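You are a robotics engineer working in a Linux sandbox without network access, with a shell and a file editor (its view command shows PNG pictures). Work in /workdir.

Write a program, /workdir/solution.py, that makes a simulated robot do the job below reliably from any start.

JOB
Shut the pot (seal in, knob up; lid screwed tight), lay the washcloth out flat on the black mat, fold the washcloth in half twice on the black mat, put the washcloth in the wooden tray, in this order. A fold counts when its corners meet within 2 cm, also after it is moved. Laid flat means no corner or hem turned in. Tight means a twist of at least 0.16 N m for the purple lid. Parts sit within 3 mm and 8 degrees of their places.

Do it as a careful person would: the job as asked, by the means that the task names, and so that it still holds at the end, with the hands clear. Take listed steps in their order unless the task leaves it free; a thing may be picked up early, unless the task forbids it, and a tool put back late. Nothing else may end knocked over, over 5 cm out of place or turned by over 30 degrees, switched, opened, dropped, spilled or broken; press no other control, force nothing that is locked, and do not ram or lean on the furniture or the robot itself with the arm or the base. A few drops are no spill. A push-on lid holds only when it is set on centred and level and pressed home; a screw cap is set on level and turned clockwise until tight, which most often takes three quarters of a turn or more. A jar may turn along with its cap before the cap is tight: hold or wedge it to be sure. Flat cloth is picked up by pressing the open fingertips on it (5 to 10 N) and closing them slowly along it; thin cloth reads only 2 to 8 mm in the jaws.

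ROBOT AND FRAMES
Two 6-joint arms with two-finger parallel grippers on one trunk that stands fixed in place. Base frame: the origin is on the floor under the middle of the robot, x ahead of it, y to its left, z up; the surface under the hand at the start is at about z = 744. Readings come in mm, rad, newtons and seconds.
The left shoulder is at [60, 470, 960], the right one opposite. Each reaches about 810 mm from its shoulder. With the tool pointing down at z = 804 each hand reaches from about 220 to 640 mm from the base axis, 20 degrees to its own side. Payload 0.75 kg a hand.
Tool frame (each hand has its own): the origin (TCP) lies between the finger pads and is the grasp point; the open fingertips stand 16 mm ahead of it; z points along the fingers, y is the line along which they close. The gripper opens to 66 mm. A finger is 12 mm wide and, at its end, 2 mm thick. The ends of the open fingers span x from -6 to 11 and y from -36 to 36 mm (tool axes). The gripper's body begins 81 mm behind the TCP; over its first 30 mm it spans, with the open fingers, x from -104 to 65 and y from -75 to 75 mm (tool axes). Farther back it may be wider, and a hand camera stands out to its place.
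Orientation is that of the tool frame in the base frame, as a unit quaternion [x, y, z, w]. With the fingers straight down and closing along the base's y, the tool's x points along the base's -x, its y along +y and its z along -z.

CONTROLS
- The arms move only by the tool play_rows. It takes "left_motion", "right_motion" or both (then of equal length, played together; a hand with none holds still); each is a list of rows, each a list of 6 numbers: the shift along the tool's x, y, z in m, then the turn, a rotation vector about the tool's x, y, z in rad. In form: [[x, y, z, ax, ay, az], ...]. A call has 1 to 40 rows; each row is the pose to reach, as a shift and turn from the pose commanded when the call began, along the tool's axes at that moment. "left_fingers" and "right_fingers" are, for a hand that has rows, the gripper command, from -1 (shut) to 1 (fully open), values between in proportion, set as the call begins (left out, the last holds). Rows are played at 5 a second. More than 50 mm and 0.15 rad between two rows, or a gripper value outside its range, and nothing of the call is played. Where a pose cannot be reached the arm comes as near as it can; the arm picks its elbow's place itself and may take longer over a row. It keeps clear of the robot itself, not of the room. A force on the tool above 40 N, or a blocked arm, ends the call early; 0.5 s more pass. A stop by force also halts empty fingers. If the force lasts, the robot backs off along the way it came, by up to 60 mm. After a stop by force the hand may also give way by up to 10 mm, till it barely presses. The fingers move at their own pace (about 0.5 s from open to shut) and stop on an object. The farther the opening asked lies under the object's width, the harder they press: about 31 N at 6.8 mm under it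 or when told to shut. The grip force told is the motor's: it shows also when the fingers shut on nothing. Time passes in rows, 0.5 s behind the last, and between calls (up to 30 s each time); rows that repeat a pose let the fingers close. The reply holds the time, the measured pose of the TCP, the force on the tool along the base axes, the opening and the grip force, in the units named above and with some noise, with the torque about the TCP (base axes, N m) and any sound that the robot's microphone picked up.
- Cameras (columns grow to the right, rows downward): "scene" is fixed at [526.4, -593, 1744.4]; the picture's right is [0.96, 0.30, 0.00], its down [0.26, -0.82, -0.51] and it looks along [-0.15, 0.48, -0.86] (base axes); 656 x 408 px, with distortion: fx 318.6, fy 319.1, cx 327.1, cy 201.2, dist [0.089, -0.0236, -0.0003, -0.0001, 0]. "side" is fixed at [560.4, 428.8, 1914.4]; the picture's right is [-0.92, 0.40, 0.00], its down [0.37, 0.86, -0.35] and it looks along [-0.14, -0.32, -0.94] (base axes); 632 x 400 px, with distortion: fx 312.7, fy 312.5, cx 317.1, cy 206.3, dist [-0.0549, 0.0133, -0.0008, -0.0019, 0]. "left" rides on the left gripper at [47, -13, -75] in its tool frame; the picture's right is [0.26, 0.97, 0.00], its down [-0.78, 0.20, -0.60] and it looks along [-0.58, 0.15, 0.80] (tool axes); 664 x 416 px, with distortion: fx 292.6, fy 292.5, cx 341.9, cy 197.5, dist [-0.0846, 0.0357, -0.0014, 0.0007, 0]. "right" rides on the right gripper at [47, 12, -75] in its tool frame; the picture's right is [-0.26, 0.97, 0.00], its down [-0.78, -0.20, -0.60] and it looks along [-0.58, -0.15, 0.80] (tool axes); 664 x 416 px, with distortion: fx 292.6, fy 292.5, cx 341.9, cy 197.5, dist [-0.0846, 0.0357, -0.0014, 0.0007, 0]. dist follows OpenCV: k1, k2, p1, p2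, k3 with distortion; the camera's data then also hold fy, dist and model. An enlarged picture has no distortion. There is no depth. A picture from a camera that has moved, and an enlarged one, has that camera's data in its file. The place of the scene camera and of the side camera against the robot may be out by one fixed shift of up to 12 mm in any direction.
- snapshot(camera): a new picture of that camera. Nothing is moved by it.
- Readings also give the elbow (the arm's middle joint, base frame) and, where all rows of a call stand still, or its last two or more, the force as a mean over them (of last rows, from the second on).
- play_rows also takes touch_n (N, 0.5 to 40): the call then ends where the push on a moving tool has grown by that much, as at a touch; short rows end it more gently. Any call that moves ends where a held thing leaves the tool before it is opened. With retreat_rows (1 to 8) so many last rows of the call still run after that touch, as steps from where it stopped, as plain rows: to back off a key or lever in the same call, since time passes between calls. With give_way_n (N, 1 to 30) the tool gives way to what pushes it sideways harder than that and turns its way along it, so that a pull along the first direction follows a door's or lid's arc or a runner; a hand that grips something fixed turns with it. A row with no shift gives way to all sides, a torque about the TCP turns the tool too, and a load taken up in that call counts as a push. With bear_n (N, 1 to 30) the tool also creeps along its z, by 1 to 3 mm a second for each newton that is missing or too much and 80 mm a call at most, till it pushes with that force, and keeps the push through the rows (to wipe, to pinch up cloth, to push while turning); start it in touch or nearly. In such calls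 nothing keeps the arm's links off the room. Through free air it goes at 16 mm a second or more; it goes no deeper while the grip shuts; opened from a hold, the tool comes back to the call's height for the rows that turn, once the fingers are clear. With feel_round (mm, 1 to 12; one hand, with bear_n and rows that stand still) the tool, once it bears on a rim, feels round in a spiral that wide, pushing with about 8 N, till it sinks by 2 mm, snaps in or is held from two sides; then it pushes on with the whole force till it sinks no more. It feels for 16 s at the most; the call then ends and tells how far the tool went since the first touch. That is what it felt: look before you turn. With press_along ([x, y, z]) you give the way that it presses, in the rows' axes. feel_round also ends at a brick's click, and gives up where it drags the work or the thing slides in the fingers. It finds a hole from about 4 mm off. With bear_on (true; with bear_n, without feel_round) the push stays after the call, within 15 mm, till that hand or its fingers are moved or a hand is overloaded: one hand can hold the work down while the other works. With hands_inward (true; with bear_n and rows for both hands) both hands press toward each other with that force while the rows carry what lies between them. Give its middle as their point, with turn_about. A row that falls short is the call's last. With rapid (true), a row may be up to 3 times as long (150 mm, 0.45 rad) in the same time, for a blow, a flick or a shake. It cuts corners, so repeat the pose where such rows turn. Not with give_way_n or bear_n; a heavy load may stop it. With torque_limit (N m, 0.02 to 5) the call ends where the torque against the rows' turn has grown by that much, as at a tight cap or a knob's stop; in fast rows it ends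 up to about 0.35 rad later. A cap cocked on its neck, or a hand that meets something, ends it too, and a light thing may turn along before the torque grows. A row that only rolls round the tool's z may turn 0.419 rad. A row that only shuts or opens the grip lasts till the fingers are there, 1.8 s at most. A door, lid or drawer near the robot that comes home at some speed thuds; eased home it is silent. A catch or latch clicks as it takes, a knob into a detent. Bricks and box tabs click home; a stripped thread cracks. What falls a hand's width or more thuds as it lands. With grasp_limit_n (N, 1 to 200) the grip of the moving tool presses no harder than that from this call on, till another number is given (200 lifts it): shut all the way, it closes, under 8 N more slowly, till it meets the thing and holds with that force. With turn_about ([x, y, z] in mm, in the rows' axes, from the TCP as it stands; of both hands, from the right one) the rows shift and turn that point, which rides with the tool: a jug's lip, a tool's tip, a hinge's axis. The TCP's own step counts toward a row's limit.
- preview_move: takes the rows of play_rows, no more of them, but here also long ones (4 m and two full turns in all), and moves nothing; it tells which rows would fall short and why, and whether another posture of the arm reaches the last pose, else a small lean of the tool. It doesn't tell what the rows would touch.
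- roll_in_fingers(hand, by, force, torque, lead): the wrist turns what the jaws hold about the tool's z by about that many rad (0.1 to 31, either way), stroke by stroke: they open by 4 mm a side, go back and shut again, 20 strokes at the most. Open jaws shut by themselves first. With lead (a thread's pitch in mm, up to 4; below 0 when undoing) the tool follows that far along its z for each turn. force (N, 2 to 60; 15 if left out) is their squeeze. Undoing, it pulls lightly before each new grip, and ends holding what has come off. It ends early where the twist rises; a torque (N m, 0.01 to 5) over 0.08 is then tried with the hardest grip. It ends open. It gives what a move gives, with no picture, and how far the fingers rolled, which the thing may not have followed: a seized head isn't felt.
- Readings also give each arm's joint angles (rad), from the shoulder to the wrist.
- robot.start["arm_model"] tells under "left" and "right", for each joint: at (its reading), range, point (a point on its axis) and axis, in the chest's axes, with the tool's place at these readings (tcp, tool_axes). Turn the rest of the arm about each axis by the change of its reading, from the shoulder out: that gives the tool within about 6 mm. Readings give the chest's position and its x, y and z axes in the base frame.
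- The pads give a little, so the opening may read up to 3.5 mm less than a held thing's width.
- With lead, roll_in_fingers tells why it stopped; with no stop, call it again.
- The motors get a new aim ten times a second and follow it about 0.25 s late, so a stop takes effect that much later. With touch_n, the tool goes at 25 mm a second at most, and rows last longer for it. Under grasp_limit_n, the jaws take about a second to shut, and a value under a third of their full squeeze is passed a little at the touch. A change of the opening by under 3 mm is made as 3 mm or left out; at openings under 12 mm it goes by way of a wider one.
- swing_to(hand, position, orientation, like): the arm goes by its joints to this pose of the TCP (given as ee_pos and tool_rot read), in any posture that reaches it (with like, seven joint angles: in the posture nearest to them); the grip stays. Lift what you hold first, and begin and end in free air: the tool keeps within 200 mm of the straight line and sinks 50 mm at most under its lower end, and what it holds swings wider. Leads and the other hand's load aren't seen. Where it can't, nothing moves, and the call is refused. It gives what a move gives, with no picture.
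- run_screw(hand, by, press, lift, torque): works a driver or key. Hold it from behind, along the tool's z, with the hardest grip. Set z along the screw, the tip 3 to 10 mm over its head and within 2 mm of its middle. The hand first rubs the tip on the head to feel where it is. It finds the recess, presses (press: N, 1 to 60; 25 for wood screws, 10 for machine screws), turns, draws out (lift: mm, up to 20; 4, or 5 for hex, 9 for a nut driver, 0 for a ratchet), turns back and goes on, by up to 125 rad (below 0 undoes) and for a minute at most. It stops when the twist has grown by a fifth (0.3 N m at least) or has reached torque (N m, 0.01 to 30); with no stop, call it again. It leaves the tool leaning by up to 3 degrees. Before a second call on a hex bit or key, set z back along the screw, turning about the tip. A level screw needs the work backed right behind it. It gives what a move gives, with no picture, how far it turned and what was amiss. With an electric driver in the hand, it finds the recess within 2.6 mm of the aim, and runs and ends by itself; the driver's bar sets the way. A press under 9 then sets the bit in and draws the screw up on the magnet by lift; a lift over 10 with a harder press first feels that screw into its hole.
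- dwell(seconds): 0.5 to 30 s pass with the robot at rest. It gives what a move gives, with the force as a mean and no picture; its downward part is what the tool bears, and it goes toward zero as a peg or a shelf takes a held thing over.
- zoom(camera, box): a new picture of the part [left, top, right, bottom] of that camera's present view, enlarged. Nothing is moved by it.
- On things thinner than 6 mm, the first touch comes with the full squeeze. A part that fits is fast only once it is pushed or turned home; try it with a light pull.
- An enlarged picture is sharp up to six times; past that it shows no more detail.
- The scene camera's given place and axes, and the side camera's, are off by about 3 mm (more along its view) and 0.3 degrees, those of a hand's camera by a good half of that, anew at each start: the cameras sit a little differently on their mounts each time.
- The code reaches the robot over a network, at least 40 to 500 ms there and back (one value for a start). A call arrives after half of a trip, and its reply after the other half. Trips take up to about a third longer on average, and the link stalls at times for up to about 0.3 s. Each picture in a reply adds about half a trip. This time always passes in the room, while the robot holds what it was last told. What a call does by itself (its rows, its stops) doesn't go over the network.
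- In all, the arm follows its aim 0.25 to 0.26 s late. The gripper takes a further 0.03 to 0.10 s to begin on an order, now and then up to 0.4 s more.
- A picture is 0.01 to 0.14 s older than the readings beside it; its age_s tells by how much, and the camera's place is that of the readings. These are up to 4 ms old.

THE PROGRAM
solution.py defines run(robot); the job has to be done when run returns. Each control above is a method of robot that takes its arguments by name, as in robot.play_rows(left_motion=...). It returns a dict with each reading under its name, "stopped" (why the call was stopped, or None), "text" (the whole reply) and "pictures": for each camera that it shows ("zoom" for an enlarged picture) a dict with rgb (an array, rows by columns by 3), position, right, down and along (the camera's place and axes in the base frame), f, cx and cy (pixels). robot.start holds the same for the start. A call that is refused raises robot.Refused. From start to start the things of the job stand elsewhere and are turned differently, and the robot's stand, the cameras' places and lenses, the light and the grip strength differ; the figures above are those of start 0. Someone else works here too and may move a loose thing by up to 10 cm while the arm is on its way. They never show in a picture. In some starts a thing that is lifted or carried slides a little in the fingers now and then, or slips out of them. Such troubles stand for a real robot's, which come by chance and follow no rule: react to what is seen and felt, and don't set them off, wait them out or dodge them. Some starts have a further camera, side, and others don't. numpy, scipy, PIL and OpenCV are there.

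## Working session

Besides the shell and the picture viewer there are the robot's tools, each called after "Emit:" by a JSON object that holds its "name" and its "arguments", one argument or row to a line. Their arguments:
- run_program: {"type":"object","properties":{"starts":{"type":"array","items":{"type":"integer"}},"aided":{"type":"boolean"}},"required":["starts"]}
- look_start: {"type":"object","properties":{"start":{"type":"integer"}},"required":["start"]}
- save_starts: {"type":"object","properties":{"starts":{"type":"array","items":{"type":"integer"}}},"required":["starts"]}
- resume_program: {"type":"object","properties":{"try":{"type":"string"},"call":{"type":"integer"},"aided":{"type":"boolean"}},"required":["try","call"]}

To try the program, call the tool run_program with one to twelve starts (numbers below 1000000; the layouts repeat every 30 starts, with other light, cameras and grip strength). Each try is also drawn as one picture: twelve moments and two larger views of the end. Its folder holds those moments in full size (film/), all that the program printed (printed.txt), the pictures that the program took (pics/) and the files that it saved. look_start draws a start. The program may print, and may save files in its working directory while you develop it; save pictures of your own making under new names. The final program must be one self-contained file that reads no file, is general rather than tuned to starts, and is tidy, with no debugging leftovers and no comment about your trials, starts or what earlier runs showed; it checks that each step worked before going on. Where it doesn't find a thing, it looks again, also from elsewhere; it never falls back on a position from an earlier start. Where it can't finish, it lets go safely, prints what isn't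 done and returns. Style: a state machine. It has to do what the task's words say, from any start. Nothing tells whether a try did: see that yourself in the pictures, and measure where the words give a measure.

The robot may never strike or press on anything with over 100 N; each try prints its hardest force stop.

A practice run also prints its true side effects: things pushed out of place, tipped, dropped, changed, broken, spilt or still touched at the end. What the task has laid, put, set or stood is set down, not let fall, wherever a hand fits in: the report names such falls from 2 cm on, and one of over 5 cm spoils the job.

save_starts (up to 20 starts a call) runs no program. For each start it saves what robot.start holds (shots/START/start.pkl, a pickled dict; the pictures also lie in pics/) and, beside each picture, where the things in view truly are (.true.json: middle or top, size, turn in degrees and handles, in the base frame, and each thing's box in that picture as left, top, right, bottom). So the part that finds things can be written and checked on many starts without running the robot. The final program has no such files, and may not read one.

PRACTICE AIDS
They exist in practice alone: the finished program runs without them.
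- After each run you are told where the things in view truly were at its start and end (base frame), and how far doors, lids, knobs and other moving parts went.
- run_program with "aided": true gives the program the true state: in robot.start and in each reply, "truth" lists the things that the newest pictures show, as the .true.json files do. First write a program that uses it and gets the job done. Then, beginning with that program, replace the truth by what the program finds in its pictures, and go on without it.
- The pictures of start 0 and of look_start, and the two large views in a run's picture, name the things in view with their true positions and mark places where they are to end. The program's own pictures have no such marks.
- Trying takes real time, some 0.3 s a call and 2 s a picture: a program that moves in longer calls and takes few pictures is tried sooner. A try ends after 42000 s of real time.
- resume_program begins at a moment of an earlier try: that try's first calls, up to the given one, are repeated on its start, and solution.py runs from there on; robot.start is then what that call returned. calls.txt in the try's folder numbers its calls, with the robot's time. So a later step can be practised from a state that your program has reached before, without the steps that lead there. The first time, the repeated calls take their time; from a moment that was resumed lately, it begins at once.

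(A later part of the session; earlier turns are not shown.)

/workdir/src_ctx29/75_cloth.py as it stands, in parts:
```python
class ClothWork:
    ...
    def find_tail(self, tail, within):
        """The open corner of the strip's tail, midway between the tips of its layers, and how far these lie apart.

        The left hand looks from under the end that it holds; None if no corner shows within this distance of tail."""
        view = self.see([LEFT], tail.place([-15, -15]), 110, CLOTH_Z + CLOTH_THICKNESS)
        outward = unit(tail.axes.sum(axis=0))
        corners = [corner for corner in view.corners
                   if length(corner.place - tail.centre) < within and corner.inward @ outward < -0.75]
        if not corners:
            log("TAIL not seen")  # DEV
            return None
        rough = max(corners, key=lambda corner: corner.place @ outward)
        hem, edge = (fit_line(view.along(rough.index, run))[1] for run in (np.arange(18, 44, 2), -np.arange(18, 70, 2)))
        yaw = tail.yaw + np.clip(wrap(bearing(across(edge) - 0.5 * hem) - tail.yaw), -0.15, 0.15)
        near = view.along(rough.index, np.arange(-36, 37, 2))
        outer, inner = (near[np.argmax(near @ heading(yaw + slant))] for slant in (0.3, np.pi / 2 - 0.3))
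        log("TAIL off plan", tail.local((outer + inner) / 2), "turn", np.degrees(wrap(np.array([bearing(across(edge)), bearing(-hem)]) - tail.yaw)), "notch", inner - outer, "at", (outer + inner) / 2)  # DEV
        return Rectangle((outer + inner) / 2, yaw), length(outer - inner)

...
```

Emit:
{"name": "run_program", "arguments": {
  "starts": [228,231,232,234,235,244,1000,1002,1003,1006,1011,233],
  "aided": true
}}

```text
start 228: the program ran to its end; ended at 449 s after 248 calls; force stops 0; side effects: none; picture: runs/257_start228/film.png
truly, at the start (base frame, mm): body butter pot middle [393.0, 372.0, 766.0], turned 174.0 degrees; white seal middle [311.0, 407.0, 746.0], turned -19.0 degrees; purple lid middle [384.0, 592.0, 750.0], turned 67.0 degrees; washcloth middle [586.0, 395.0, 757.0], its own corners [[632.0, 392.0, 747.0], [614.0, 311.0, 741.0], [535.0, 452.0, 741.0], [576.0, 545.0, 751.0]], 28% lying open; black mat top [490.0, 50.0, 744.0], turned -90.0 degrees; cloth tray top [479.0, -324.0, 746.0], turned -91.0 degrees
truly, at the end (base frame, mm): body butter pot middle [393.0, 372.0, 766.0], turned 174.0 degrees; white seal middle [311.0, 407.0, 746.0], turned -19.0 degrees; purple lid middle [384.0, 592.0, 750.0], turned 67.0 degrees; washcloth middle [386.0, -4.0, 750.0], its own corners [[416.0, 95.0, 753.0], [430.0, 50.0, 747.0], [430.0, 83.0, 749.0], [421.0, 91.0, 750.0]], 27% lying open; black mat top [490.0, 50.0, 744.0], turned -90.0 degrees; cloth tray top [479.0, -324.0, 746.0], turned -91.0 degrees; wooden tray middle [479.0, -324.0, 754.0], turned -91.0 degrees
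stretch: the cloth slipped or the hand was stopped

start 231: the program ran to its end; ended at 291 s after 167 calls; force stops 0; side effects: none; picture: runs/257_start231/film.png
truly, at the start (base frame, mm): body butter pot middle [404.0, 276.0, 766.0], turned -51.0 degrees; white seal middle [300.0, 306.0, 746.0], turned -160.0 degrees; purple lid middle [401.0, 503.0, 750.0], turned -74.0 degrees; washcloth middle [570.0, 361.0, 756.0], its own corners [[605.0, 353.0, 741.0], [632.0, 261.0, 748.0], [499.0, 405.0, 741.0], [556.0, 520.0, 742.0]], 35% lying open; black mat top [490.0, 0.0, 744.0], turned -90.0 degrees; cloth tray top [577.0, -377.0, 746.0], turned -84.0 degrees
truly, at the end (base frame, mm): body butter pot middle [404.0, 276.0, 766.0], turned -51.0 degrees; white seal middle [300.0, 306.0, 746.0], turned -160.0 degrees; purple lid middle [401.0, 503.0, 750.0], turned -74.0 degrees; washcloth middle [379.0, -14.0, 749.0], its own corners [[416.0, 76.0, 746.0], [412.0, 80.0, 746.0], [412.0, 80.0, 748.0], [421.0, 71.0, 745.0]], 26% lying open; black mat top [490.0, 0.0, 744.0], turned -90.0 degrees; cloth tray top [577.0, -377.0, 746.0], turned -84.0 degrees; wooden tray middle [577.0, -377.0, 754.0], turned -84.0 degrees

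start 232: the program ran to its end; ended at 383 s after 209 calls; force stops 0; side effects: none; picture: runs/257_start232/film.png
truly, at the start (base frame, mm): body butter pot middle [357.0, 288.0, 766.0], turned -29.0 degrees; white seal middle [347.0, 376.0, 746.0], turned 119.0 degrees; purple lid middle [338.0, 474.0, 750.0], turned -165.0 degrees; washcloth middle [580.0, 389.0, 765.0], its own corners [[588.0, 389.0, 741.0], [598.0, 290.0, 750.0], [532.0, 436.0, 741.0], [555.0, 515.0, 741.0]], 24% lying open; black mat top [490.0, 0.0, 744.0], turned -90.0 degrees; cloth tray top [558.0, -396.0, 746.0], turned -100.0 degrees
truly, at the end (base frame, mm): body butter pot middle [357.0, 288.0, 766.0], turned -29.0 degrees; white seal middle [347.0, 376.0, 746.0], turned 119.0 degrees; purple lid middle [338.0, 474.0, 750.0], turned -165.0 degrees; washcloth middle [392.0, -16.0, 748.0], its own corners [[433.0, 71.0, 746.0], [436.0, 68.0, 745.0], [434.0, 74.0, 749.0], [432.0, 76.0, 747.0]], 27% lying open; black mat top [490.0, 0.0, 744.0], turned -90.0 degrees; cloth tray top [558.0, -396.0, 746.0], turned -100.0 degrees; wooden tray middle [558.0, -396.0, 754.0], turned -100.0 degrees

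start 234: the program ran to its end; ended at 421 s after 220 calls; force stops 0; side effects: none; picture: runs/257_start234/film.png
truly, at the start (base frame, mm): body butter pot middle [332.0, 393.0, 766.0], turned -32.0 degrees; white seal middle [302.0, 480.0, 746.0], turned 97.0 degrees; purple lid middle [416.0, 602.0, 750.0], turned 58.0 degrees; washcloth middle [567.0, 470.0, 764.0], its own corners [[575.0, 477.0, 741.0], [606.0, 374.0, 748.0], [503.0, 510.0, 741.0], [573.0, 600.0, 745.0]], 23% lying open; black mat top [490.0, 100.0, 744.0], turned -90.0 degrees; cloth tray top [522.0, -302.0, 746.0], turned -96.0 degrees
truly, at the end (base frame, mm): body butter pot middle [332.0, 393.0, 766.0], turned -32.0 degrees; white seal middle [302.0, 480.0, 746.0], turned 97.0 degrees; purple lid middle [416.0, 602.0, 750.0], turned 58.0 degrees; washcloth middle [403.0, 6.0, 748.0], its own corners [[451.0, 93.0, 752.0], [452.0, 86.0, 745.0], [448.0, 91.0, 745.0], [449.0, 96.0, 746.0]], 26% lying open; black mat top [490.0, 100.0, 744.0], turned -90.0 degrees; cloth tray top [522.0, -302.0, 746.0], turned -96.0 degrees; wooden tray middle [522.0, -302.0, 754.0], turned -96.0 degrees

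start 235: the program ran to its end; ended at 489 s after 231 calls; force stops 0; side effects: washcloth is still touched; picture: runs/257_start235/film.png
truly, at the start (base frame, mm): body butter pot middle [305.0, 290.0, 766.0], turned 112.0 degrees; white seal middle [452.0, 281.0, 746.0], turned -134.0 degrees; purple lid middle [493.0, 537.0, 750.0], turned 129.0 degrees; washcloth middle [597.0, 357.0, 758.0], its own corners [[633.0, 369.0, 745.0], [647.0, 262.0, 755.0], [536.0, 333.0, 742.0], [540.0, 493.0, 742.0]], 34% lying open; black mat top [540.0, 0.0, 744.0], turned -90.0 degrees; cloth tray top [560.0, -387.0, 746.0], turned -90.0 degrees
truly, at the end (base frame, mm): body butter pot middle [305.0, 290.0, 766.0], turned 112.0 degrees; white seal middle [452.0, 281.0, 746.0], turned -134.0 degrees; purple lid middle [493.0, 537.0, 750.0], turned 129.0 degrees; washcloth middle [519.0, 63.0, 752.0], its own corners [[684.0, 119.0, 748.0], [444.0, -35.0, 745.0], [383.0, -59.0, 745.0], [524.0, 65.0, 745.0]], 43% lying open; black mat top [540.0, 0.0, 744.0], turned -90.0 degrees; cloth tray top [560.0, -387.0, 746.0], turned -90.0 degrees; wooden tray middle [560.0, -387.0, 754.0], turned -90.0 degrees
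stretch: the fingers got no hold of the cloth

start 244: the program ran to its end; ended at 373 s after 176 calls; force stops 0; side effects: none; picture: runs/257_start244/film.png
truly, at the start (base frame, mm): body butter pot middle [427.0, 305.0, 766.0], turned -95.0 degrees; white seal middle [426.0, 435.0, 746.0], turned -159.0 degrees; purple lid middle [394.0, 519.0, 750.0], turned 163.0 degrees; washcloth middle [620.0, 347.0, 768.0], its own corners [[623.0, 352.0, 741.0], [646.0, 258.0, 741.0], [559.0, 393.0, 741.0], [629.0, 464.0, 743.0]], 22% lying open; black mat top [540.0, 0.0, 744.0], turned -90.0 degrees; cloth tray top [533.0, -401.0, 746.0], turned -90.0 degrees
truly, at the end (base frame, mm): body butter pot middle [427.0, 305.0, 766.0], turned -95.0 degrees; white seal middle [426.0, 435.0, 746.0], turned -159.0 degrees; purple lid middle [394.0, 519.0, 750.0], turned 163.0 degrees; washcloth middle [434.0, 9.0, 748.0], its own corners [[488.0, 89.0, 747.0], [483.0, 93.0, 747.0], [481.0, 96.0, 748.0], [478.0, 92.0, 767.0]], 26% lying open; black mat top [540.0, 0.0, 744.0], turned -90.0 degrees; cloth tray top [533.0, -401.0, 746.0], turned -90.0 degrees; wooden tray middle [533.0, -401.0, 754.0], turned -90.0 degrees

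start 1000: the program ran to its end; ended at 294 s after 166 calls; force stops 0; side effects: none; picture: runs/257_start1000/film.png
truly, at the start (base frame, mm): body butter pot middle [437.0, 290.0, 766.0], turned 108.0 degrees; white seal middle [360.0, 431.0, 746.0], turned 111.0 degrees; purple lid middle [353.0, 353.0, 750.0], turned -166.0 degrees; washcloth middle [593.0, 368.0, 759.0], its own corners [[661.0, 384.0, 741.0], [662.0, 288.0, 741.0], [516.0, 400.0, 742.0], [549.0, 497.0, 741.0]], 30% lying open; black mat top [540.0, 0.0, 744.0], turned -90.0 degrees; cloth tray top [615.0, -400.0, 746.0], turned -83.0 degrees
truly, at the end (base frame, mm): body butter pot middle [437.0, 290.0, 766.0], turned 108.0 degrees; white seal middle [360.0, 431.0, 746.0], turned 111.0 degrees; purple lid middle [353.0, 353.0, 750.0], turned -166.0 degrees; washcloth middle [442.0, -9.0, 749.0], its own corners [[484.0, 76.0, 745.0], [502.0, 59.0, 745.0], [493.0, 81.0, 747.0], [492.0, 81.0, 745.0]], 27% lying open; black mat top [540.0, 0.0, 744.0], turned -90.0 degrees; cloth tray top [615.0, -400.0, 746.0], turned -83.0 degrees; wooden tray middle [615.0, -400.0, 754.0], turned -83.0 degrees

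start 1002: the program ran to its end; ended at 252 s after 161 calls; force stops 0; side effects: none; picture: runs/257_start1002/film.png
truly, at the start (base frame, mm): body butter pot middle [391.0, 278.0, 766.0], turned 90.0 degrees; white seal middle [386.0, 436.0, 746.0], turned -82.0 degrees; purple lid middle [470.0, 508.0, 750.0], turned -61.0 degrees; washcloth middle [575.0, 325.0, 755.0], its own corners [[622.0, 330.0, 745.0], [620.0, 247.0, 741.0], [535.0, 310.0, 741.0], [547.0, 486.0, 742.0]], 36% lying open; black mat top [540.0, 0.0, 744.0], turned -90.0 degrees; cloth tray top [584.0, -380.0, 746.0], turned -85.0 degrees
truly, at the end (base frame, mm): body butter pot middle [391.0, 278.0, 766.0], turned 90.0 degrees; white seal middle [386.0, 436.0, 746.0], turned -82.0 degrees; purple lid middle [470.0, 508.0, 750.0], turned -61.0 degrees; washcloth middle [451.0, -10.0, 750.0], its own corners [[514.0, 61.0, 749.0], [494.0, 69.0, 747.0], [506.0, 76.0, 747.0], [508.0, 79.0, 751.0]], 27% lying open; black mat top [540.0, 0.0, 744.0], turned -90.0 degrees; cloth tray top [584.0, -380.0, 746.0], turned -85.0 degrees; wooden tray middle [584.0, -380.0, 754.0], turned -85.0 degrees

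start 1003: the program ran to its end; ended at 322 s after 199 calls; force stops 0; side effects: none; picture: runs/257_start1003/film.png
truly, at the start (base frame, mm): body butter pot middle [354.0, 429.0, 766.0], turned 7.0 degrees; white seal middle [268.0, 482.0, 746.0], turned -109.0 degrees; purple lid middle [355.0, 527.0, 750.0], turned 66.0 degrees; washcloth middle [579.0, 408.0, 762.0], its own corners [[604.0, 407.0, 741.0], [662.0, 328.0, 750.0], [494.0, 432.0, 742.0], [527.0, 526.0, 741.0]], 29% lying open; black mat top [490.0, 50.0, 744.0], turned -90.0 degrees; cloth tray top [493.0, -357.0, 746.0], turned -98.0 degrees
truly, at the end (base frame, mm): body butter pot middle [354.0, 429.0, 766.0], turned 7.0 degrees; white seal middle [268.0, 482.0, 746.0], turned -109.0 degrees; purple lid middle [355.0, 527.0, 750.0], turned 66.0 degrees; washcloth middle [408.0, -12.0, 749.0], its own corners [[465.0, 68.0, 746.0], [449.0, 74.0, 745.0], [461.0, 73.0, 750.0], [461.0, 73.0, 751.0]], 26% lying open; black mat top [490.0, 50.0, 744.0], turned -90.0 degrees; cloth tray top [493.0, -357.0, 746.0], turned -98.0 degrees; wooden tray middle [493.0, -357.0, 754.0], turned -98.0 degrees

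start 1006: the program ran to its end; ended at 387 s after 220 calls; force stops 0; side effects: none; picture: runs/257_start1006/film.png
truly, at the start (base frame, mm): body butter pot middle [360.0, 265.0, 766.0], turned 18.0 degrees; white seal middle [435.0, 355.0, 746.0], turned 178.0 degrees; purple lid middle [430.0, 463.0, 750.0], turned 1.0 degrees; washcloth middle [623.0, 392.0, 761.0], its own corners [[649.0, 413.0, 741.0], [705.0, 320.0, 741.0], [535.0, 403.0, 742.0], [574.0, 491.0, 743.0]], 27% lying open; black mat top [540.0, 0.0, 744.0], turned -90.0 degrees; cloth tray top [538.0, -396.0, 746.0], turned -96.0 degrees
truly, at the end (base frame, mm): body butter pot middle [360.0, 265.0, 766.0], turned 18.0 degrees; white seal middle [435.0, 355.0, 746.0], turned 178.0 degrees; purple lid middle [430.0, 463.0, 750.0], turned 1.0 degrees; washcloth middle [431.0, 3.0, 749.0], its own corners [[481.0, 84.0, 745.0], [483.0, 89.0, 747.0], [477.0, 91.0, 747.0], [475.0, 88.0, 746.0]], 26% lying open; black mat top [540.0, 0.0, 744.0], turned -90.0 degrees; cloth tray top [538.0, -396.0, 746.0], turned -96.0 degrees; wooden tray middle [538.0, -396.0, 754.0], turned -96.0 degrees

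start 1011: the program ran to its end; ended at 246 s after 162 calls; force stops 0; side effects: none; picture: runs/257_start1011/film.png
truly, at the start (base frame, mm): body butter pot middle [404.0, 276.0, 766.0], turned -51.0 degrees; white seal middle [300.0, 306.0, 746.0], turned -160.0 degrees; purple lid middle [401.0, 503.0, 750.0], turned -74.0 degrees; washcloth middle [570.0, 361.0, 756.0], its own corners [[605.0, 353.0, 741.0], [632.0, 261.0, 748.0], [499.0, 405.0, 741.0], [556.0, 520.0, 742.0]], 35% lying open; black mat top [490.0, 0.0, 744.0], turned -90.0 degrees; cloth tray top [577.0, -377.0, 746.0], turned -84.0 degrees
truly, at the end (base frame, mm): body butter pot middle [404.0, 276.0, 766.0], turned -51.0 degrees; white seal middle [300.0, 306.0, 746.0], turned -160.0 degrees; purple lid middle [401.0, 503.0, 750.0], turned -74.0 degrees; washcloth middle [383.0, -13.0, 748.0], its own corners [[422.0, 74.0, 746.0], [432.0, 68.0, 745.0], [429.0, 76.0, 753.0], [425.0, 78.0, 748.0]], 27% lying open; black mat top [490.0, 0.0, 744.0], turned -90.0 degrees; cloth tray top [577.0, -377.0, 746.0], turned -84.0 degrees; wooden tray middle [577.0, -377.0, 754.0], turned -84.0 degrees

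start 233: the program ran to its end; ended at 343 s after 207 calls; force stops 0; side effects: none; picture: runs/257_start233/film.png
truly, at the start (base frame, mm): body butter pot middle [316.0, 413.0, 766.0], turned -118.0 degrees; white seal middle [238.0, 442.0, 746.0], turned -86.0 degrees; purple lid middle [277.0, 526.0, 750.0], turned -117.0 degrees; washcloth middle [508.0, 464.0, 760.0], its own corners [[530.0, 458.0, 741.0], [565.0, 387.0, 741.0], [420.0, 462.0, 742.0], [456.0, 606.0, 743.0]], 32% lying open; black mat top [440.0, 100.0, 744.0], turned -90.0 degrees; cloth tray top [457.0, -309.0, 746.0], turned -98.0 degrees
truly, at the end (base frame, mm): body butter pot middle [316.0, 413.0, 766.0], turned -118.0 degrees; white seal middle [238.0, 442.0, 746.0], turned -86.0 degrees; purple lid middle [277.0, 526.0, 750.0], turned -117.0 degrees; washcloth middle [380.0, 37.0, 751.0], its own corners [[437.0, 90.0, 745.0], [425.0, 145.0, 749.0], [424.0, 147.0, 747.0], [419.0, 100.0, 745.0]], 29% lying open; black mat top [440.0, 100.0, 744.0], turned -90.0 degrees; cloth tray top [457.0, -309.0, 746.0], turned -98.0 degrees
fold_twice: the second fold is not neat
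```

```bash
cd /workdir; for f in runs/257_*/log.txt; do echo $f; grep -E "sheet|STATE fold_once" $f | grep -B1 "STATE fold_once" | grep sheet | sed 's/sheet.*share/share/'; grep -E "REL (flat|fold1|stagg|pinched|hang|tail|fold2|pressed)|TAIL|LOW|TROUBLE fold" $f | sed 's/off plan//; s/ at \[.*//' | cut -c1-150; done
```

```text
runs/257_start1000/log.txt
[89 165s] share 0.987 flaws [ 5.  3.  2. 13.] turn -3.83
[91 168s] REL flat 1 0 3 2 BR [632,-158,10] TR-BR [-291,10,-4] BL [655,128,1] TL-BL [-295,16,4]
[102 189s] REL hang BR [559,-191,45] TR-BR [-25,1,-7] BL [560,98,43] TL-BL [-22,-2,4]
[111 202s] REL fold1 BR [474,-194,12] TR-BR [3,-4,-11] BL [484,98,2] TL-BL [-3,-2,-1]
[119 218s] REL staggered BR [473,-194,12] TR-BR [4,-4,-11] BL [491,82,4] TL-BL [-10,14,-3]
[137 248s] REL pinched BR [470,-183,12] TR-BR [4,-4,-11] BL [477,98,30] TL-BL [2,0,-3]
[139 254s] REL hang BR [493,129,40] TR-BR [-2,22,-6] BL [452,168,327] TL-BL [1,1,-4]
[143 261s] REL tail BR [496,66,1] TR-BR [-9,12,9] BL [504,-15,127] TL-BL [2,0,-4]
[144 261s] TAIL  [-0.3 10.6] turn [-1.2 -0.8] notch [-1.6  1.1]
[148 264s] TAIL  [-0.2 -1.4] turn [-0.1 -1.7] notch [-1.7  0.8]
[160 280s] REL fold2 BR [496,66,1] TR-BR [-18,17,0] BL [487,88,3] TL-BL [-1,0,-2] BL-BR [-9,22,2] ALL 24.8 xy 24.8
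[163 284s] LOW unreachable right 230 75 [403.1 -23.  798.3]
[165 289s] LOW right 170 80 est 3.3 ideal 3.5 true z 3.0 top 23.0 back -1.2 tip-real 5.1 None
[165 289s] LOW unreachable right 230 58 [403.8 -22.  787.3]
runs/257_start1002/log.txt
[84 139s] share 0.997 flaws [1. 4. 3. 3.] turn 2.17
[86 141s] REL flat 0 1 2 3 BR [653,-130,1] TR-BR [-292,-12,6] BL [643,163,3] TL-BL [-294,-12,1]
[97 159s] REL hang BR [540,-190,38] TR-BR [-7,-2,-1] BL [567,104,46] TL-BL [-23,-5,-10]
[106 171s] REL fold1 BR [480,-195,1] TR-BR [-6,-1,0] BL [484,101,5] TL-BL [-1,-1,-4]
[114 185s] REL staggered BR [480,-195,1] TR-BR [-6,-1,0] BL [490,84,4] TL-BL [-7,16,-3]
[132 212s] REL pinched BR [479,-182,1] TR-BR [-6,-2,0] BL [482,100,31] TL-BL [0,2,-5]
[134 217s] REL hang BR [497,160,37] TR-BR [-14,11,-5] BL [458,167,326] TL-BL [1,4,-4]
[138 224s] REL tail BR [506,71,5] TR-BR [-20,7,5] BL [506,-14,126] TL-BL [0,2,-5]
[139 224s] TAIL  [9.2 2.2] turn [ -4.9 -32.8] notch [-22.7  10.7]
[143 226s] TAIL  [-0.2 -0.8] turn [  5.3 -20.6] notch [-20.6  10.8]
[155 240s] REL fold2 BR [507,71,5] TR-BR [-20,8,-2] BL [501,89,7] TL-BL [-2,-3,-4] BL-BR [-6,18,2] ALL 21.6 xy 21.5
[158 243s] LOW unreachable right 230 75 [416.2 -20.9 798.3]
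[160 248s] LOW right 170 80 est 7.3 ideal 6.8 true z 7.0 top 23.0 back 0.6 tip-real 3.3 None
[160 248s] LOW unreachable right 230 58 [417.  -20.  787.3]
runs/257_start1003/log.txt
[122 211s] share 0.990 flaws [5. 4. 2. 4.] turn -0.37
[124 213s] REL flat 0 1 2 3 BR [624,-135,1] TR-BR [-293,7,0] BL [625,161,1] TL-BL [-293,3,4]
[135 231s] REL hang BR [516,-145,34] TR-BR [-3,3,2] BL [521,147,44] TL-BL [-11,-1,-2]
[144 242s] REL fold1 BR [467,-147,5] TR-BR [-7,2,-1] BL [464,149,2] TL-BL [-4,1,-1]
[152 257s] REL staggered BR [467,-147,5] TR-BR [-7,2,-1] BL [471,133,1] TL-BL [-11,17,0]
[170 284s] REL pinched BR [465,-137,4] TR-BR [-6,-2,0] BL [458,144,26] TL-BL [0,1,-6]
[172 288s] REL hang BR [442,151,31] TR-BR [-18,-1,-4] BL [422,162,321] TL-BL [-1,1,-6]
[176 295s] REL tail BR [462,76,4] TR-BR [-16,3,-3] BL [477,-22,126] TL-BL [-1,1,-6]
[177 295s] TAIL  [0.  6.9] turn [-1.7 -4.1] notch [-20.4   4.1]
[181 297s] TAIL  [-0.4 -0.1] turn [ 0.2 -1.6] notch [-20.4   4.1]
[193 310s] REL fold2 BR [462,76,2] TR-BR [-16,6,-1] BL [458,81,7] TL-BL [0,0,-1] BL-BR [-4,5,5] ALL 17.1 xy 17.1
[196 313s] LOW unreachable right 230 75 [378.1 -32.5 798.4]
[198 317s] LOW right 170 80 est 7.8 ideal 6.9 true z 7.0 top 18.0 back 0.3 tip-real 3.5 None
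[198 317s] LOW unreachable right 230 58 [378.8 -31.6 787.4]
runs/257_start1006/log.txt
[143 269s] share 0.992 flaws [ 9.  2.  5. 14.] turn 0.0
[145 271s] REL flat 0 3 2 1 BR [653,-137,15] TR-BR [-288,-5,-9] BL [659,151,1] TL-BL [-294,-1,6]
[156 291s] REL hang BR [570,-200,40] TR-BR [-25,-3,-6] BL [576,87,48] TL-BL [-34,-1,-5]
[165 303s] REL fold1 BR [483,-203,17] TR-BR [1,-6,-15] BL [493,87,2] TL-BL [-2,-1,-1]
[173 317s] REL staggered BR [483,-202,17] TR-BR [1,-7,-15] BL [498,67,1] TL-BL [-7,19,0]
[191 346s] REL pinched BR [478,-189,18] TR-BR [4,-6,-16] BL [485,87,25] TL-BL [-2,2,0]
[193 351s] REL hang BR [490,139,32] TR-BR [-5,17,-3] BL [463,168,318] TL-BL [-2,1,1]
[197 358s] REL tail BR [482,79,6] TR-BR [-6,4,5] BL [515,-14,125] TL-BL [-2,1,0]
[198 358s] TAIL  [-13.9  13.9] turn [-0.9  9.3] notch [-7.9  5.5]
[202 360s] TAIL  [ 0.8 -0.1] turn [-2.3  0.9] notch [-7.3  6.3]
[214 374s] REL fold2 BR [482,80,1] TR-BR [-6,4,1] BL [484,85,3] TL-BL [-6,2,0] BL-BR [2,5,2] ALL 8.3 xy 8.1
[217 378s] LOW unreachable right 230 75 [401.9 -26.  798.4]
[219 382s] LOW right 170 80 est 5.2 ideal 3.6 true z 3.0 top 20.0 back -1.4 tip-real 6.4 None
[219 382s] LOW unreachable right 230 58 [402.7 -25.  787.4]
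runs/257_start1011/log.txt
[85 138s] share 0.996 flaws [4. 5. 7. 3.] turn -2.57
[87 140s] REL flat 1 0 3 2 BR [620,-160,6] TR-BR [-291,12,-1] BL [636,133,1] TL-BL [-297,10,3]
[98 158s] REL hang BR [527,-195,36] TR-BR [-9,-1,2] BL [542,98,44] TL-BL [-24,-4,1]
[107 170s] REL fold1 BR [462,-200,4] TR-BR [-5,0,-3] BL [466,96,3] TL-BL [-3,-3,-2]
[115 182s] REL staggered BR [461,-200,4] TR-BR [-4,0,-3] BL [470,84,6] TL-BL [-7,9,-5]
[133 209s] REL pinched BR [457,-186,5] TR-BR [-3,-2,-4] BL [455,95,31] TL-BL [1,1,-5]
[135 214s] REL hang BR [455,146,44] TR-BR [-11,-4,-5] BL [418,165,333] TL-BL [0,1,-5]
[139 220s] REL tail BR [440,70,1] TR-BR [-10,6,2] BL [474,-19,134] TL-BL [0,1,-4]
[140 220s] TAIL  [-18.4   6.4] turn [3.2 0.3] notch [-10.8   8.2]
[144 222s] TAIL  [-0.4  0.7] turn [ 1.3 -1.3] notch [-10.8   7.5]
[156 235s] REL fold2 BR [440,70,1] TR-BR [-10,6,1] BL [437,78,9] TL-BL [-4,2,-5] BL-BR [-3,8,8] ALL 12.6 xy 12.2
[159 237s] LOW unreachable right 230 75 [357.7 -35.7 798.4]
[161 241s] LOW right 170 80 est 8.9 ideal 9.0 true z 9.0 top 18.0 back -0.0 tip-real 4.5 None
[161 241s] LOW unreachable right 230 58 [358.4 -34.7 787.4]
runs/257_start228/log.txt
[161 304s] share 0.981 flaws [ 1. -2.  1. 11.] turn -3.33
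[163 306s] REL flat 1 2 3 0 BR [616,-152,1] TR-BR [-294,10,2] BL [635,136,6] TL-BL [-296,18,-3]
[174 327s] REL hang BR [519,-131,46] TR-BR [-12,-19,-7] BL [541,143,38] TL-BL [-9,0,-2]
[183 339s] REL fold1 BR [456,-140,1] TR-BR [-4,-12,0] BL [467,146,8] TL-BL [-1,0,-7]
[191 356s] REL staggered BR [456,-140,1] TR-BR [-4,-12,0] BL [472,132,9] TL-BL [-6,14,-7]
[209 387s] REL pinched BR [455,-128,1] TR-BR [-4,-11,0] BL [454,146,30] TL-BL [2,-1,-4]
[211 393s] REL hang BR [435,154,51] TR-BR [7,8,-20] BL [404,160,324] TL-BL [2,-1,-4]
[215 400s] REL tail BR [432,47,11] TR-BR [-5,31,10] BL [458,-23,129] TL-BL [2,-1,-4]
[216 400s] TAIL  [-21.8  20.1] turn [4.  6.4] notch [-1.4  1.3]
[220 402s] TAIL  [ 0.7 -2. ] turn [-1.8 -0.3] notch [-1.5  1.2]
[232 418s] REL fold2 BR [427,48,7] TR-BR [-1,32,6] BL [419,87,19] TL-BL [2,0,-6] BL-BR [-8,39,12] ALL 41.6 xy 39.8
[235 422s] LOW unreachable right 230 75 [353.1 -35.2 798.4]
[237 427s] LOW right 170 80 est 19.7 ideal 18.8 true z 19.0 top 22.0 back 0.6 tip-real 4.2 None
[237 427s] LOW unreachable right 230 58 [353.7 -34.2 787.3]
[243 442s] REL pressed BR [426,51,3] TR-BR [-1,33,3] BL [413,94,10] TL-BL [4,-2,-3] BL-BR [-13,43,7] ALL 45.5 xy 44.9
[248 449s] REL pressed2 BR [426,51,3] TR-BR [0,33,2] BL [412,96,9] TL-BL [5,-4,-3] BL-BR [-14,45,6] ALL 47.5 xy 47.1
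runs/257_start231/log.txt
[90 165s] share 0.966 flaws [ 4. -5.  3.  3.] turn -2.35
[92 168s] REL flat 3 0 1 2 BR [622,-154,3] TR-BR [-293,10,1] BL [639,137,1] TL-BL [-298,11,5]
[103 188s] REL hang BR [539,-203,39] TR-BR [-16,-2,-2] BL [529,89,41] TL-BL [-7,-2,-2]
[112 202s] REL fold1 BR [461,-207,6] TR-BR [-4,-1,-5] BL [466,89,2] TL-BL [-4,-1,-1]
[120 217s] REL staggered BR [460,-206,6] TR-BR [-3,-2,-5] BL [471,71,1] TL-BL [-10,17,0]
[138 247s] REL pinched BR [457,-194,6] TR-BR [-2,-3,-5] BL [455,85,29] TL-BL [1,1,-5]
[140 252s] REL hang BR [442,110,41] TR-BR [-1,31,-7] BL [417,162,328] TL-BL [1,2,-5]
[144 259s] REL tail BR [425,66,1] TR-BR [-5,5,2] BL [471,-23,128] TL-BL [1,2,-5]
[145 259s] TAIL  [-34.6   7.8] turn [ 8.8 12.9] notch [-3.4  1.6]
[149 262s] TAIL  [-0.6  0.2] turn [0.3 4.4] notch [-3.7  0.9]
[161 278s] REL fold2 BR [425,66,1] TR-BR [-5,5,1] BL [416,75,4] TL-BL [0,0,-2] BL-BR [-9,9,3] ALL 13.1 xy 12.7
[164 281s] LOW unreachable right 230 75 [341.9 -49.1 798.4]
[166 286s] LOW right 170 80 est 6.6 ideal 6.0 true z 4.0 top 19.0 back -4.7 tip-real 3.5 None
[166 286s] LOW unreachable right 230 58 [342.5 -48.1 787.4]
runs/257_start232/log.txt
[134 262s] share 0.991 flaws [3. 2. 4. 9.] turn -2.84
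[136 265s] REL flat 1 0 3 2 BR [627,-157,1] TR-BR [-292,12,5] BL [637,134,1] TL-BL [-294,13,5]
[147 286s] REL hang BR [530,-197,39] TR-BR [-12,0,0] BL [542,93,43] TL-BL [-15,2,0]
[156 298s] REL fold1 BR [461,-194,1] TR-BR [-5,-2,0] BL [459,98,2] TL-BL [-2,2,-1]
[164 314s] REL staggered BR [460,-194,1] TR-BR [-4,-2,0] BL [464,82,1] TL-BL [-7,18,0]
[182 344s] REL pinched BR [457,-182,1] TR-BR [-3,-3,0] BL [448,95,27] TL-BL [0,2,-3]
[184 349s] REL hang BR [440,138,37] TR-BR [-7,9,-5] BL [416,160,324] TL-BL [0,3,-2]
[188 357s] REL tail BR [434,71,1] TR-BR [-4,3,5] BL [473,-18,119] TL-BL [-1,3,-2]
[189 357s] TAIL  [-22.6   9.6] turn [5.8 5.4] notch [-3.1  2.1]
[193 359s] TAIL  [ 0.1 -0.4] turn [ 0.2 -0.3] notch [-3.1  2.2]
[205 376s] REL fold2 BR [434,71,1] TR-BR [-3,3,1] BL [432,77,5] TL-BL [-2,2,-2] BL-BR [-2,6,4] ALL 9.2 xy 8.9
[208 380s] LOW unreachable right 230 75 [352.6 -34.6 798.3]
[208 380s] LOW unreachable right 170 80 [384.1  12.6 792.7]
[208 380s] LOW unreachable right 230 58 [353.2 -33.6 787.3]
runs/257_start233/log.txt
[133 239s] share 0.992 flaws [11.  1.  2.  3.] turn 4.08
[135 241s] REL flat 0 3 2 1 BR [637,-68,8] TR-BR [-294,-22,0] BL [614,225,1] TL-BL [-288,-22,11]
[146 260s] REL hang BR [544,-101,38] TR-BR [-22,-2,-5] BL [533,189,38] TL-BL [-26,2,1]
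[155 272s] REL fold1 BR [461,-101,11] TR-BR [3,-1,-10] BL [464,193,1] TL-BL [-2,4,0]
[163 285s] REL staggered BR [461,-101,11] TR-BR [3,-1,-10] BL [468,175,1] TL-BL [-6,22,0]
[181 313s] REL pinched BR [461,-83,11] TR-BR [5,0,-10] BL [454,199,28] TL-BL [1,-4,-8]
[183 318s] REL hang BR [442,147,35] TR-BR [-6,17,-3] BL [416,180,323] TL-BL [2,-3,-8]
[187 325s] REL tail BR [440,90,1] TR-BR [-9,6,7] BL [472,-4,124] TL-BL [2,-3,-8]
[188 325s] TAIL  [-15.7  13.4] turn [2.4 4.1] notch [-10.2  11.2]
[192 326s] TAIL  [-0.5 -1. ] turn [-9.1  1.6] notch [-10.8  10.7]
[204 342s] REL fold2 BR [441,90,1] TR-BR [-18,10,0] BL [429,145,5] TL-BL [-1,2,-2] BL-BR [-12,55,4] ALL 58.5 xy 58.5
[206 342s] TROUBLE fold_twice the second fold is not neat
runs/257_start234/log.txt
[143 291s] share 0.985 flaws [ 7. -2.  1. 11.] turn -0.55
[145 294s] REL flat 1 2 3 0 BR [634,-93,7] TR-BR [-291,0,-6] BL [643,199,1] TL-BL [-298,3,4]
[156 315s] REL hang BR [540,-96,36] TR-BR [-13,-6,-2] BL [536,193,39] TL-BL [-21,-4,1]
[165 328s] REL fold1 BR [464,-99,8] TR-BR [-4,-6,-7] BL [466,193,4] TL-BL [-3,-3,-3]
[173 345s] REL staggered BR [463,-99,8] TR-BR [-3,-6,-7] BL [472,180,4] TL-BL [-9,10,-3]
[191 375s] REL pinched BR [459,-90,8] TR-BR [-3,-6,-7] BL [459,187,27] TL-BL [-1,0,-4]
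[193 381s] REL hang BR [444,132,34] TR-BR [-2,14,-7] BL [420,178,319] TL-BL [-1,0,-3]
[197 388s] REL tail BR [442,84,1] TR-BR [-4,6,4] BL [477,-8,125] TL-BL [-1,1,-2]
[198 388s] TAIL  [-14.4   9. ] turn [1.6 2.8] notch [-1.5  1.2]
[202 391s] TAIL  [ 0.2 -0.7] turn [-0.3 -0.1] notch [-4.1  3.7]
[214 407s] REL fold2 BR [442,85,1] TR-BR [-4,5,0] BL [441,92,8] TL-BL [-2,3,-6] BL-BR [-1,7,7] ALL 10.5 xy 10.4
[217 412s] LOW unreachable right 230 75 [363.9 -22.7 798.4]
[219 416s] LOW right 170 80 est 9.4 ideal 8.0 true z 8.0 top 17.0 back 0.0 tip-real 4.7 None
[219 416s] LOW unreachable right 230 58 [364.6 -21.7 787.4]
runs/257_start235/log.txt
runs/257_start244/log.txt
[89 206s] share 0.985 flaws [12. -1.  5. -2.] turn 1.73
[91 210s] REL flat 0 1 2 3 BR [661,-135,4] TR-BR [-295,-9,1] BL [640,152,19] TL-BL [-279,-5,-9]
[102 233s] REL hang BR [556,-202,29] TR-BR [-4,-1,2] BL [582,83,53] TL-BL [-29,7,-13]
[111 247s] REL fold1 BR [493,-212,6] TR-BR [-6,1,-5] BL [482,75,23] TL-BL [8,10,-22]
[119 265s] REL staggered BR [493,-212,6] TR-BR [-6,1,-5] BL [487,58,22] TL-BL [3,27,-21]
[137 302s] REL pinched BR [492,-197,6] TR-BR [-3,-1,-5] BL [482,83,27] TL-BL [0,1,-3]
[139 309s] REL hang BR [503,140,36] TR-BR [-11,4,0] BL [456,161,325] TL-BL [0,2,-3]
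[143 317s] REL tail BR [491,85,5] TR-BR [-5,3,0] BL [515,-17,128] TL-BL [-1,1,-4]
[144 317s] TAIL  [-5.8 13.5] turn [-1.4  4.2] notch [-5.6  5.5]
[148 320s] TAIL  [0.  0.2] turn [-0.6 -1.7] notch [-6.   4.8]
[160 337s] REL fold2 BR [491,85,4] TR-BR [-5,3,0] BL [482,81,26] TL-BL [2,9,-22] BL-BR [-9,-4,22] ALL 24.1 xy 9.8
[163 343s] LOW unreachable right 230 75 [404.4 -19.2 798.4]
[165 348s] LOW right 170 80 est 23.1 ideal 22.6 true z 26.0 top 26.0 back 10.0 tip-real 5.8 None
[165 348s] LOW unreachable right 230 58 [405.1 -18.2 787.4]
[171 363s] REL pressed BR [491,85,3] TR-BR [-5,4,0] BL [481,87,23] TL-BL [3,4,-19] BL-BR [-10,2,20] ALL 22.4 xy 10.2
[176 372s] REL pressed2 BR [491,85,3] TR-BR [-5,4,0] BL [481,88,23] TL-BL [3,4,-19] BL-BR [-10,3,20] ALL 22.6 xy 10.4
```

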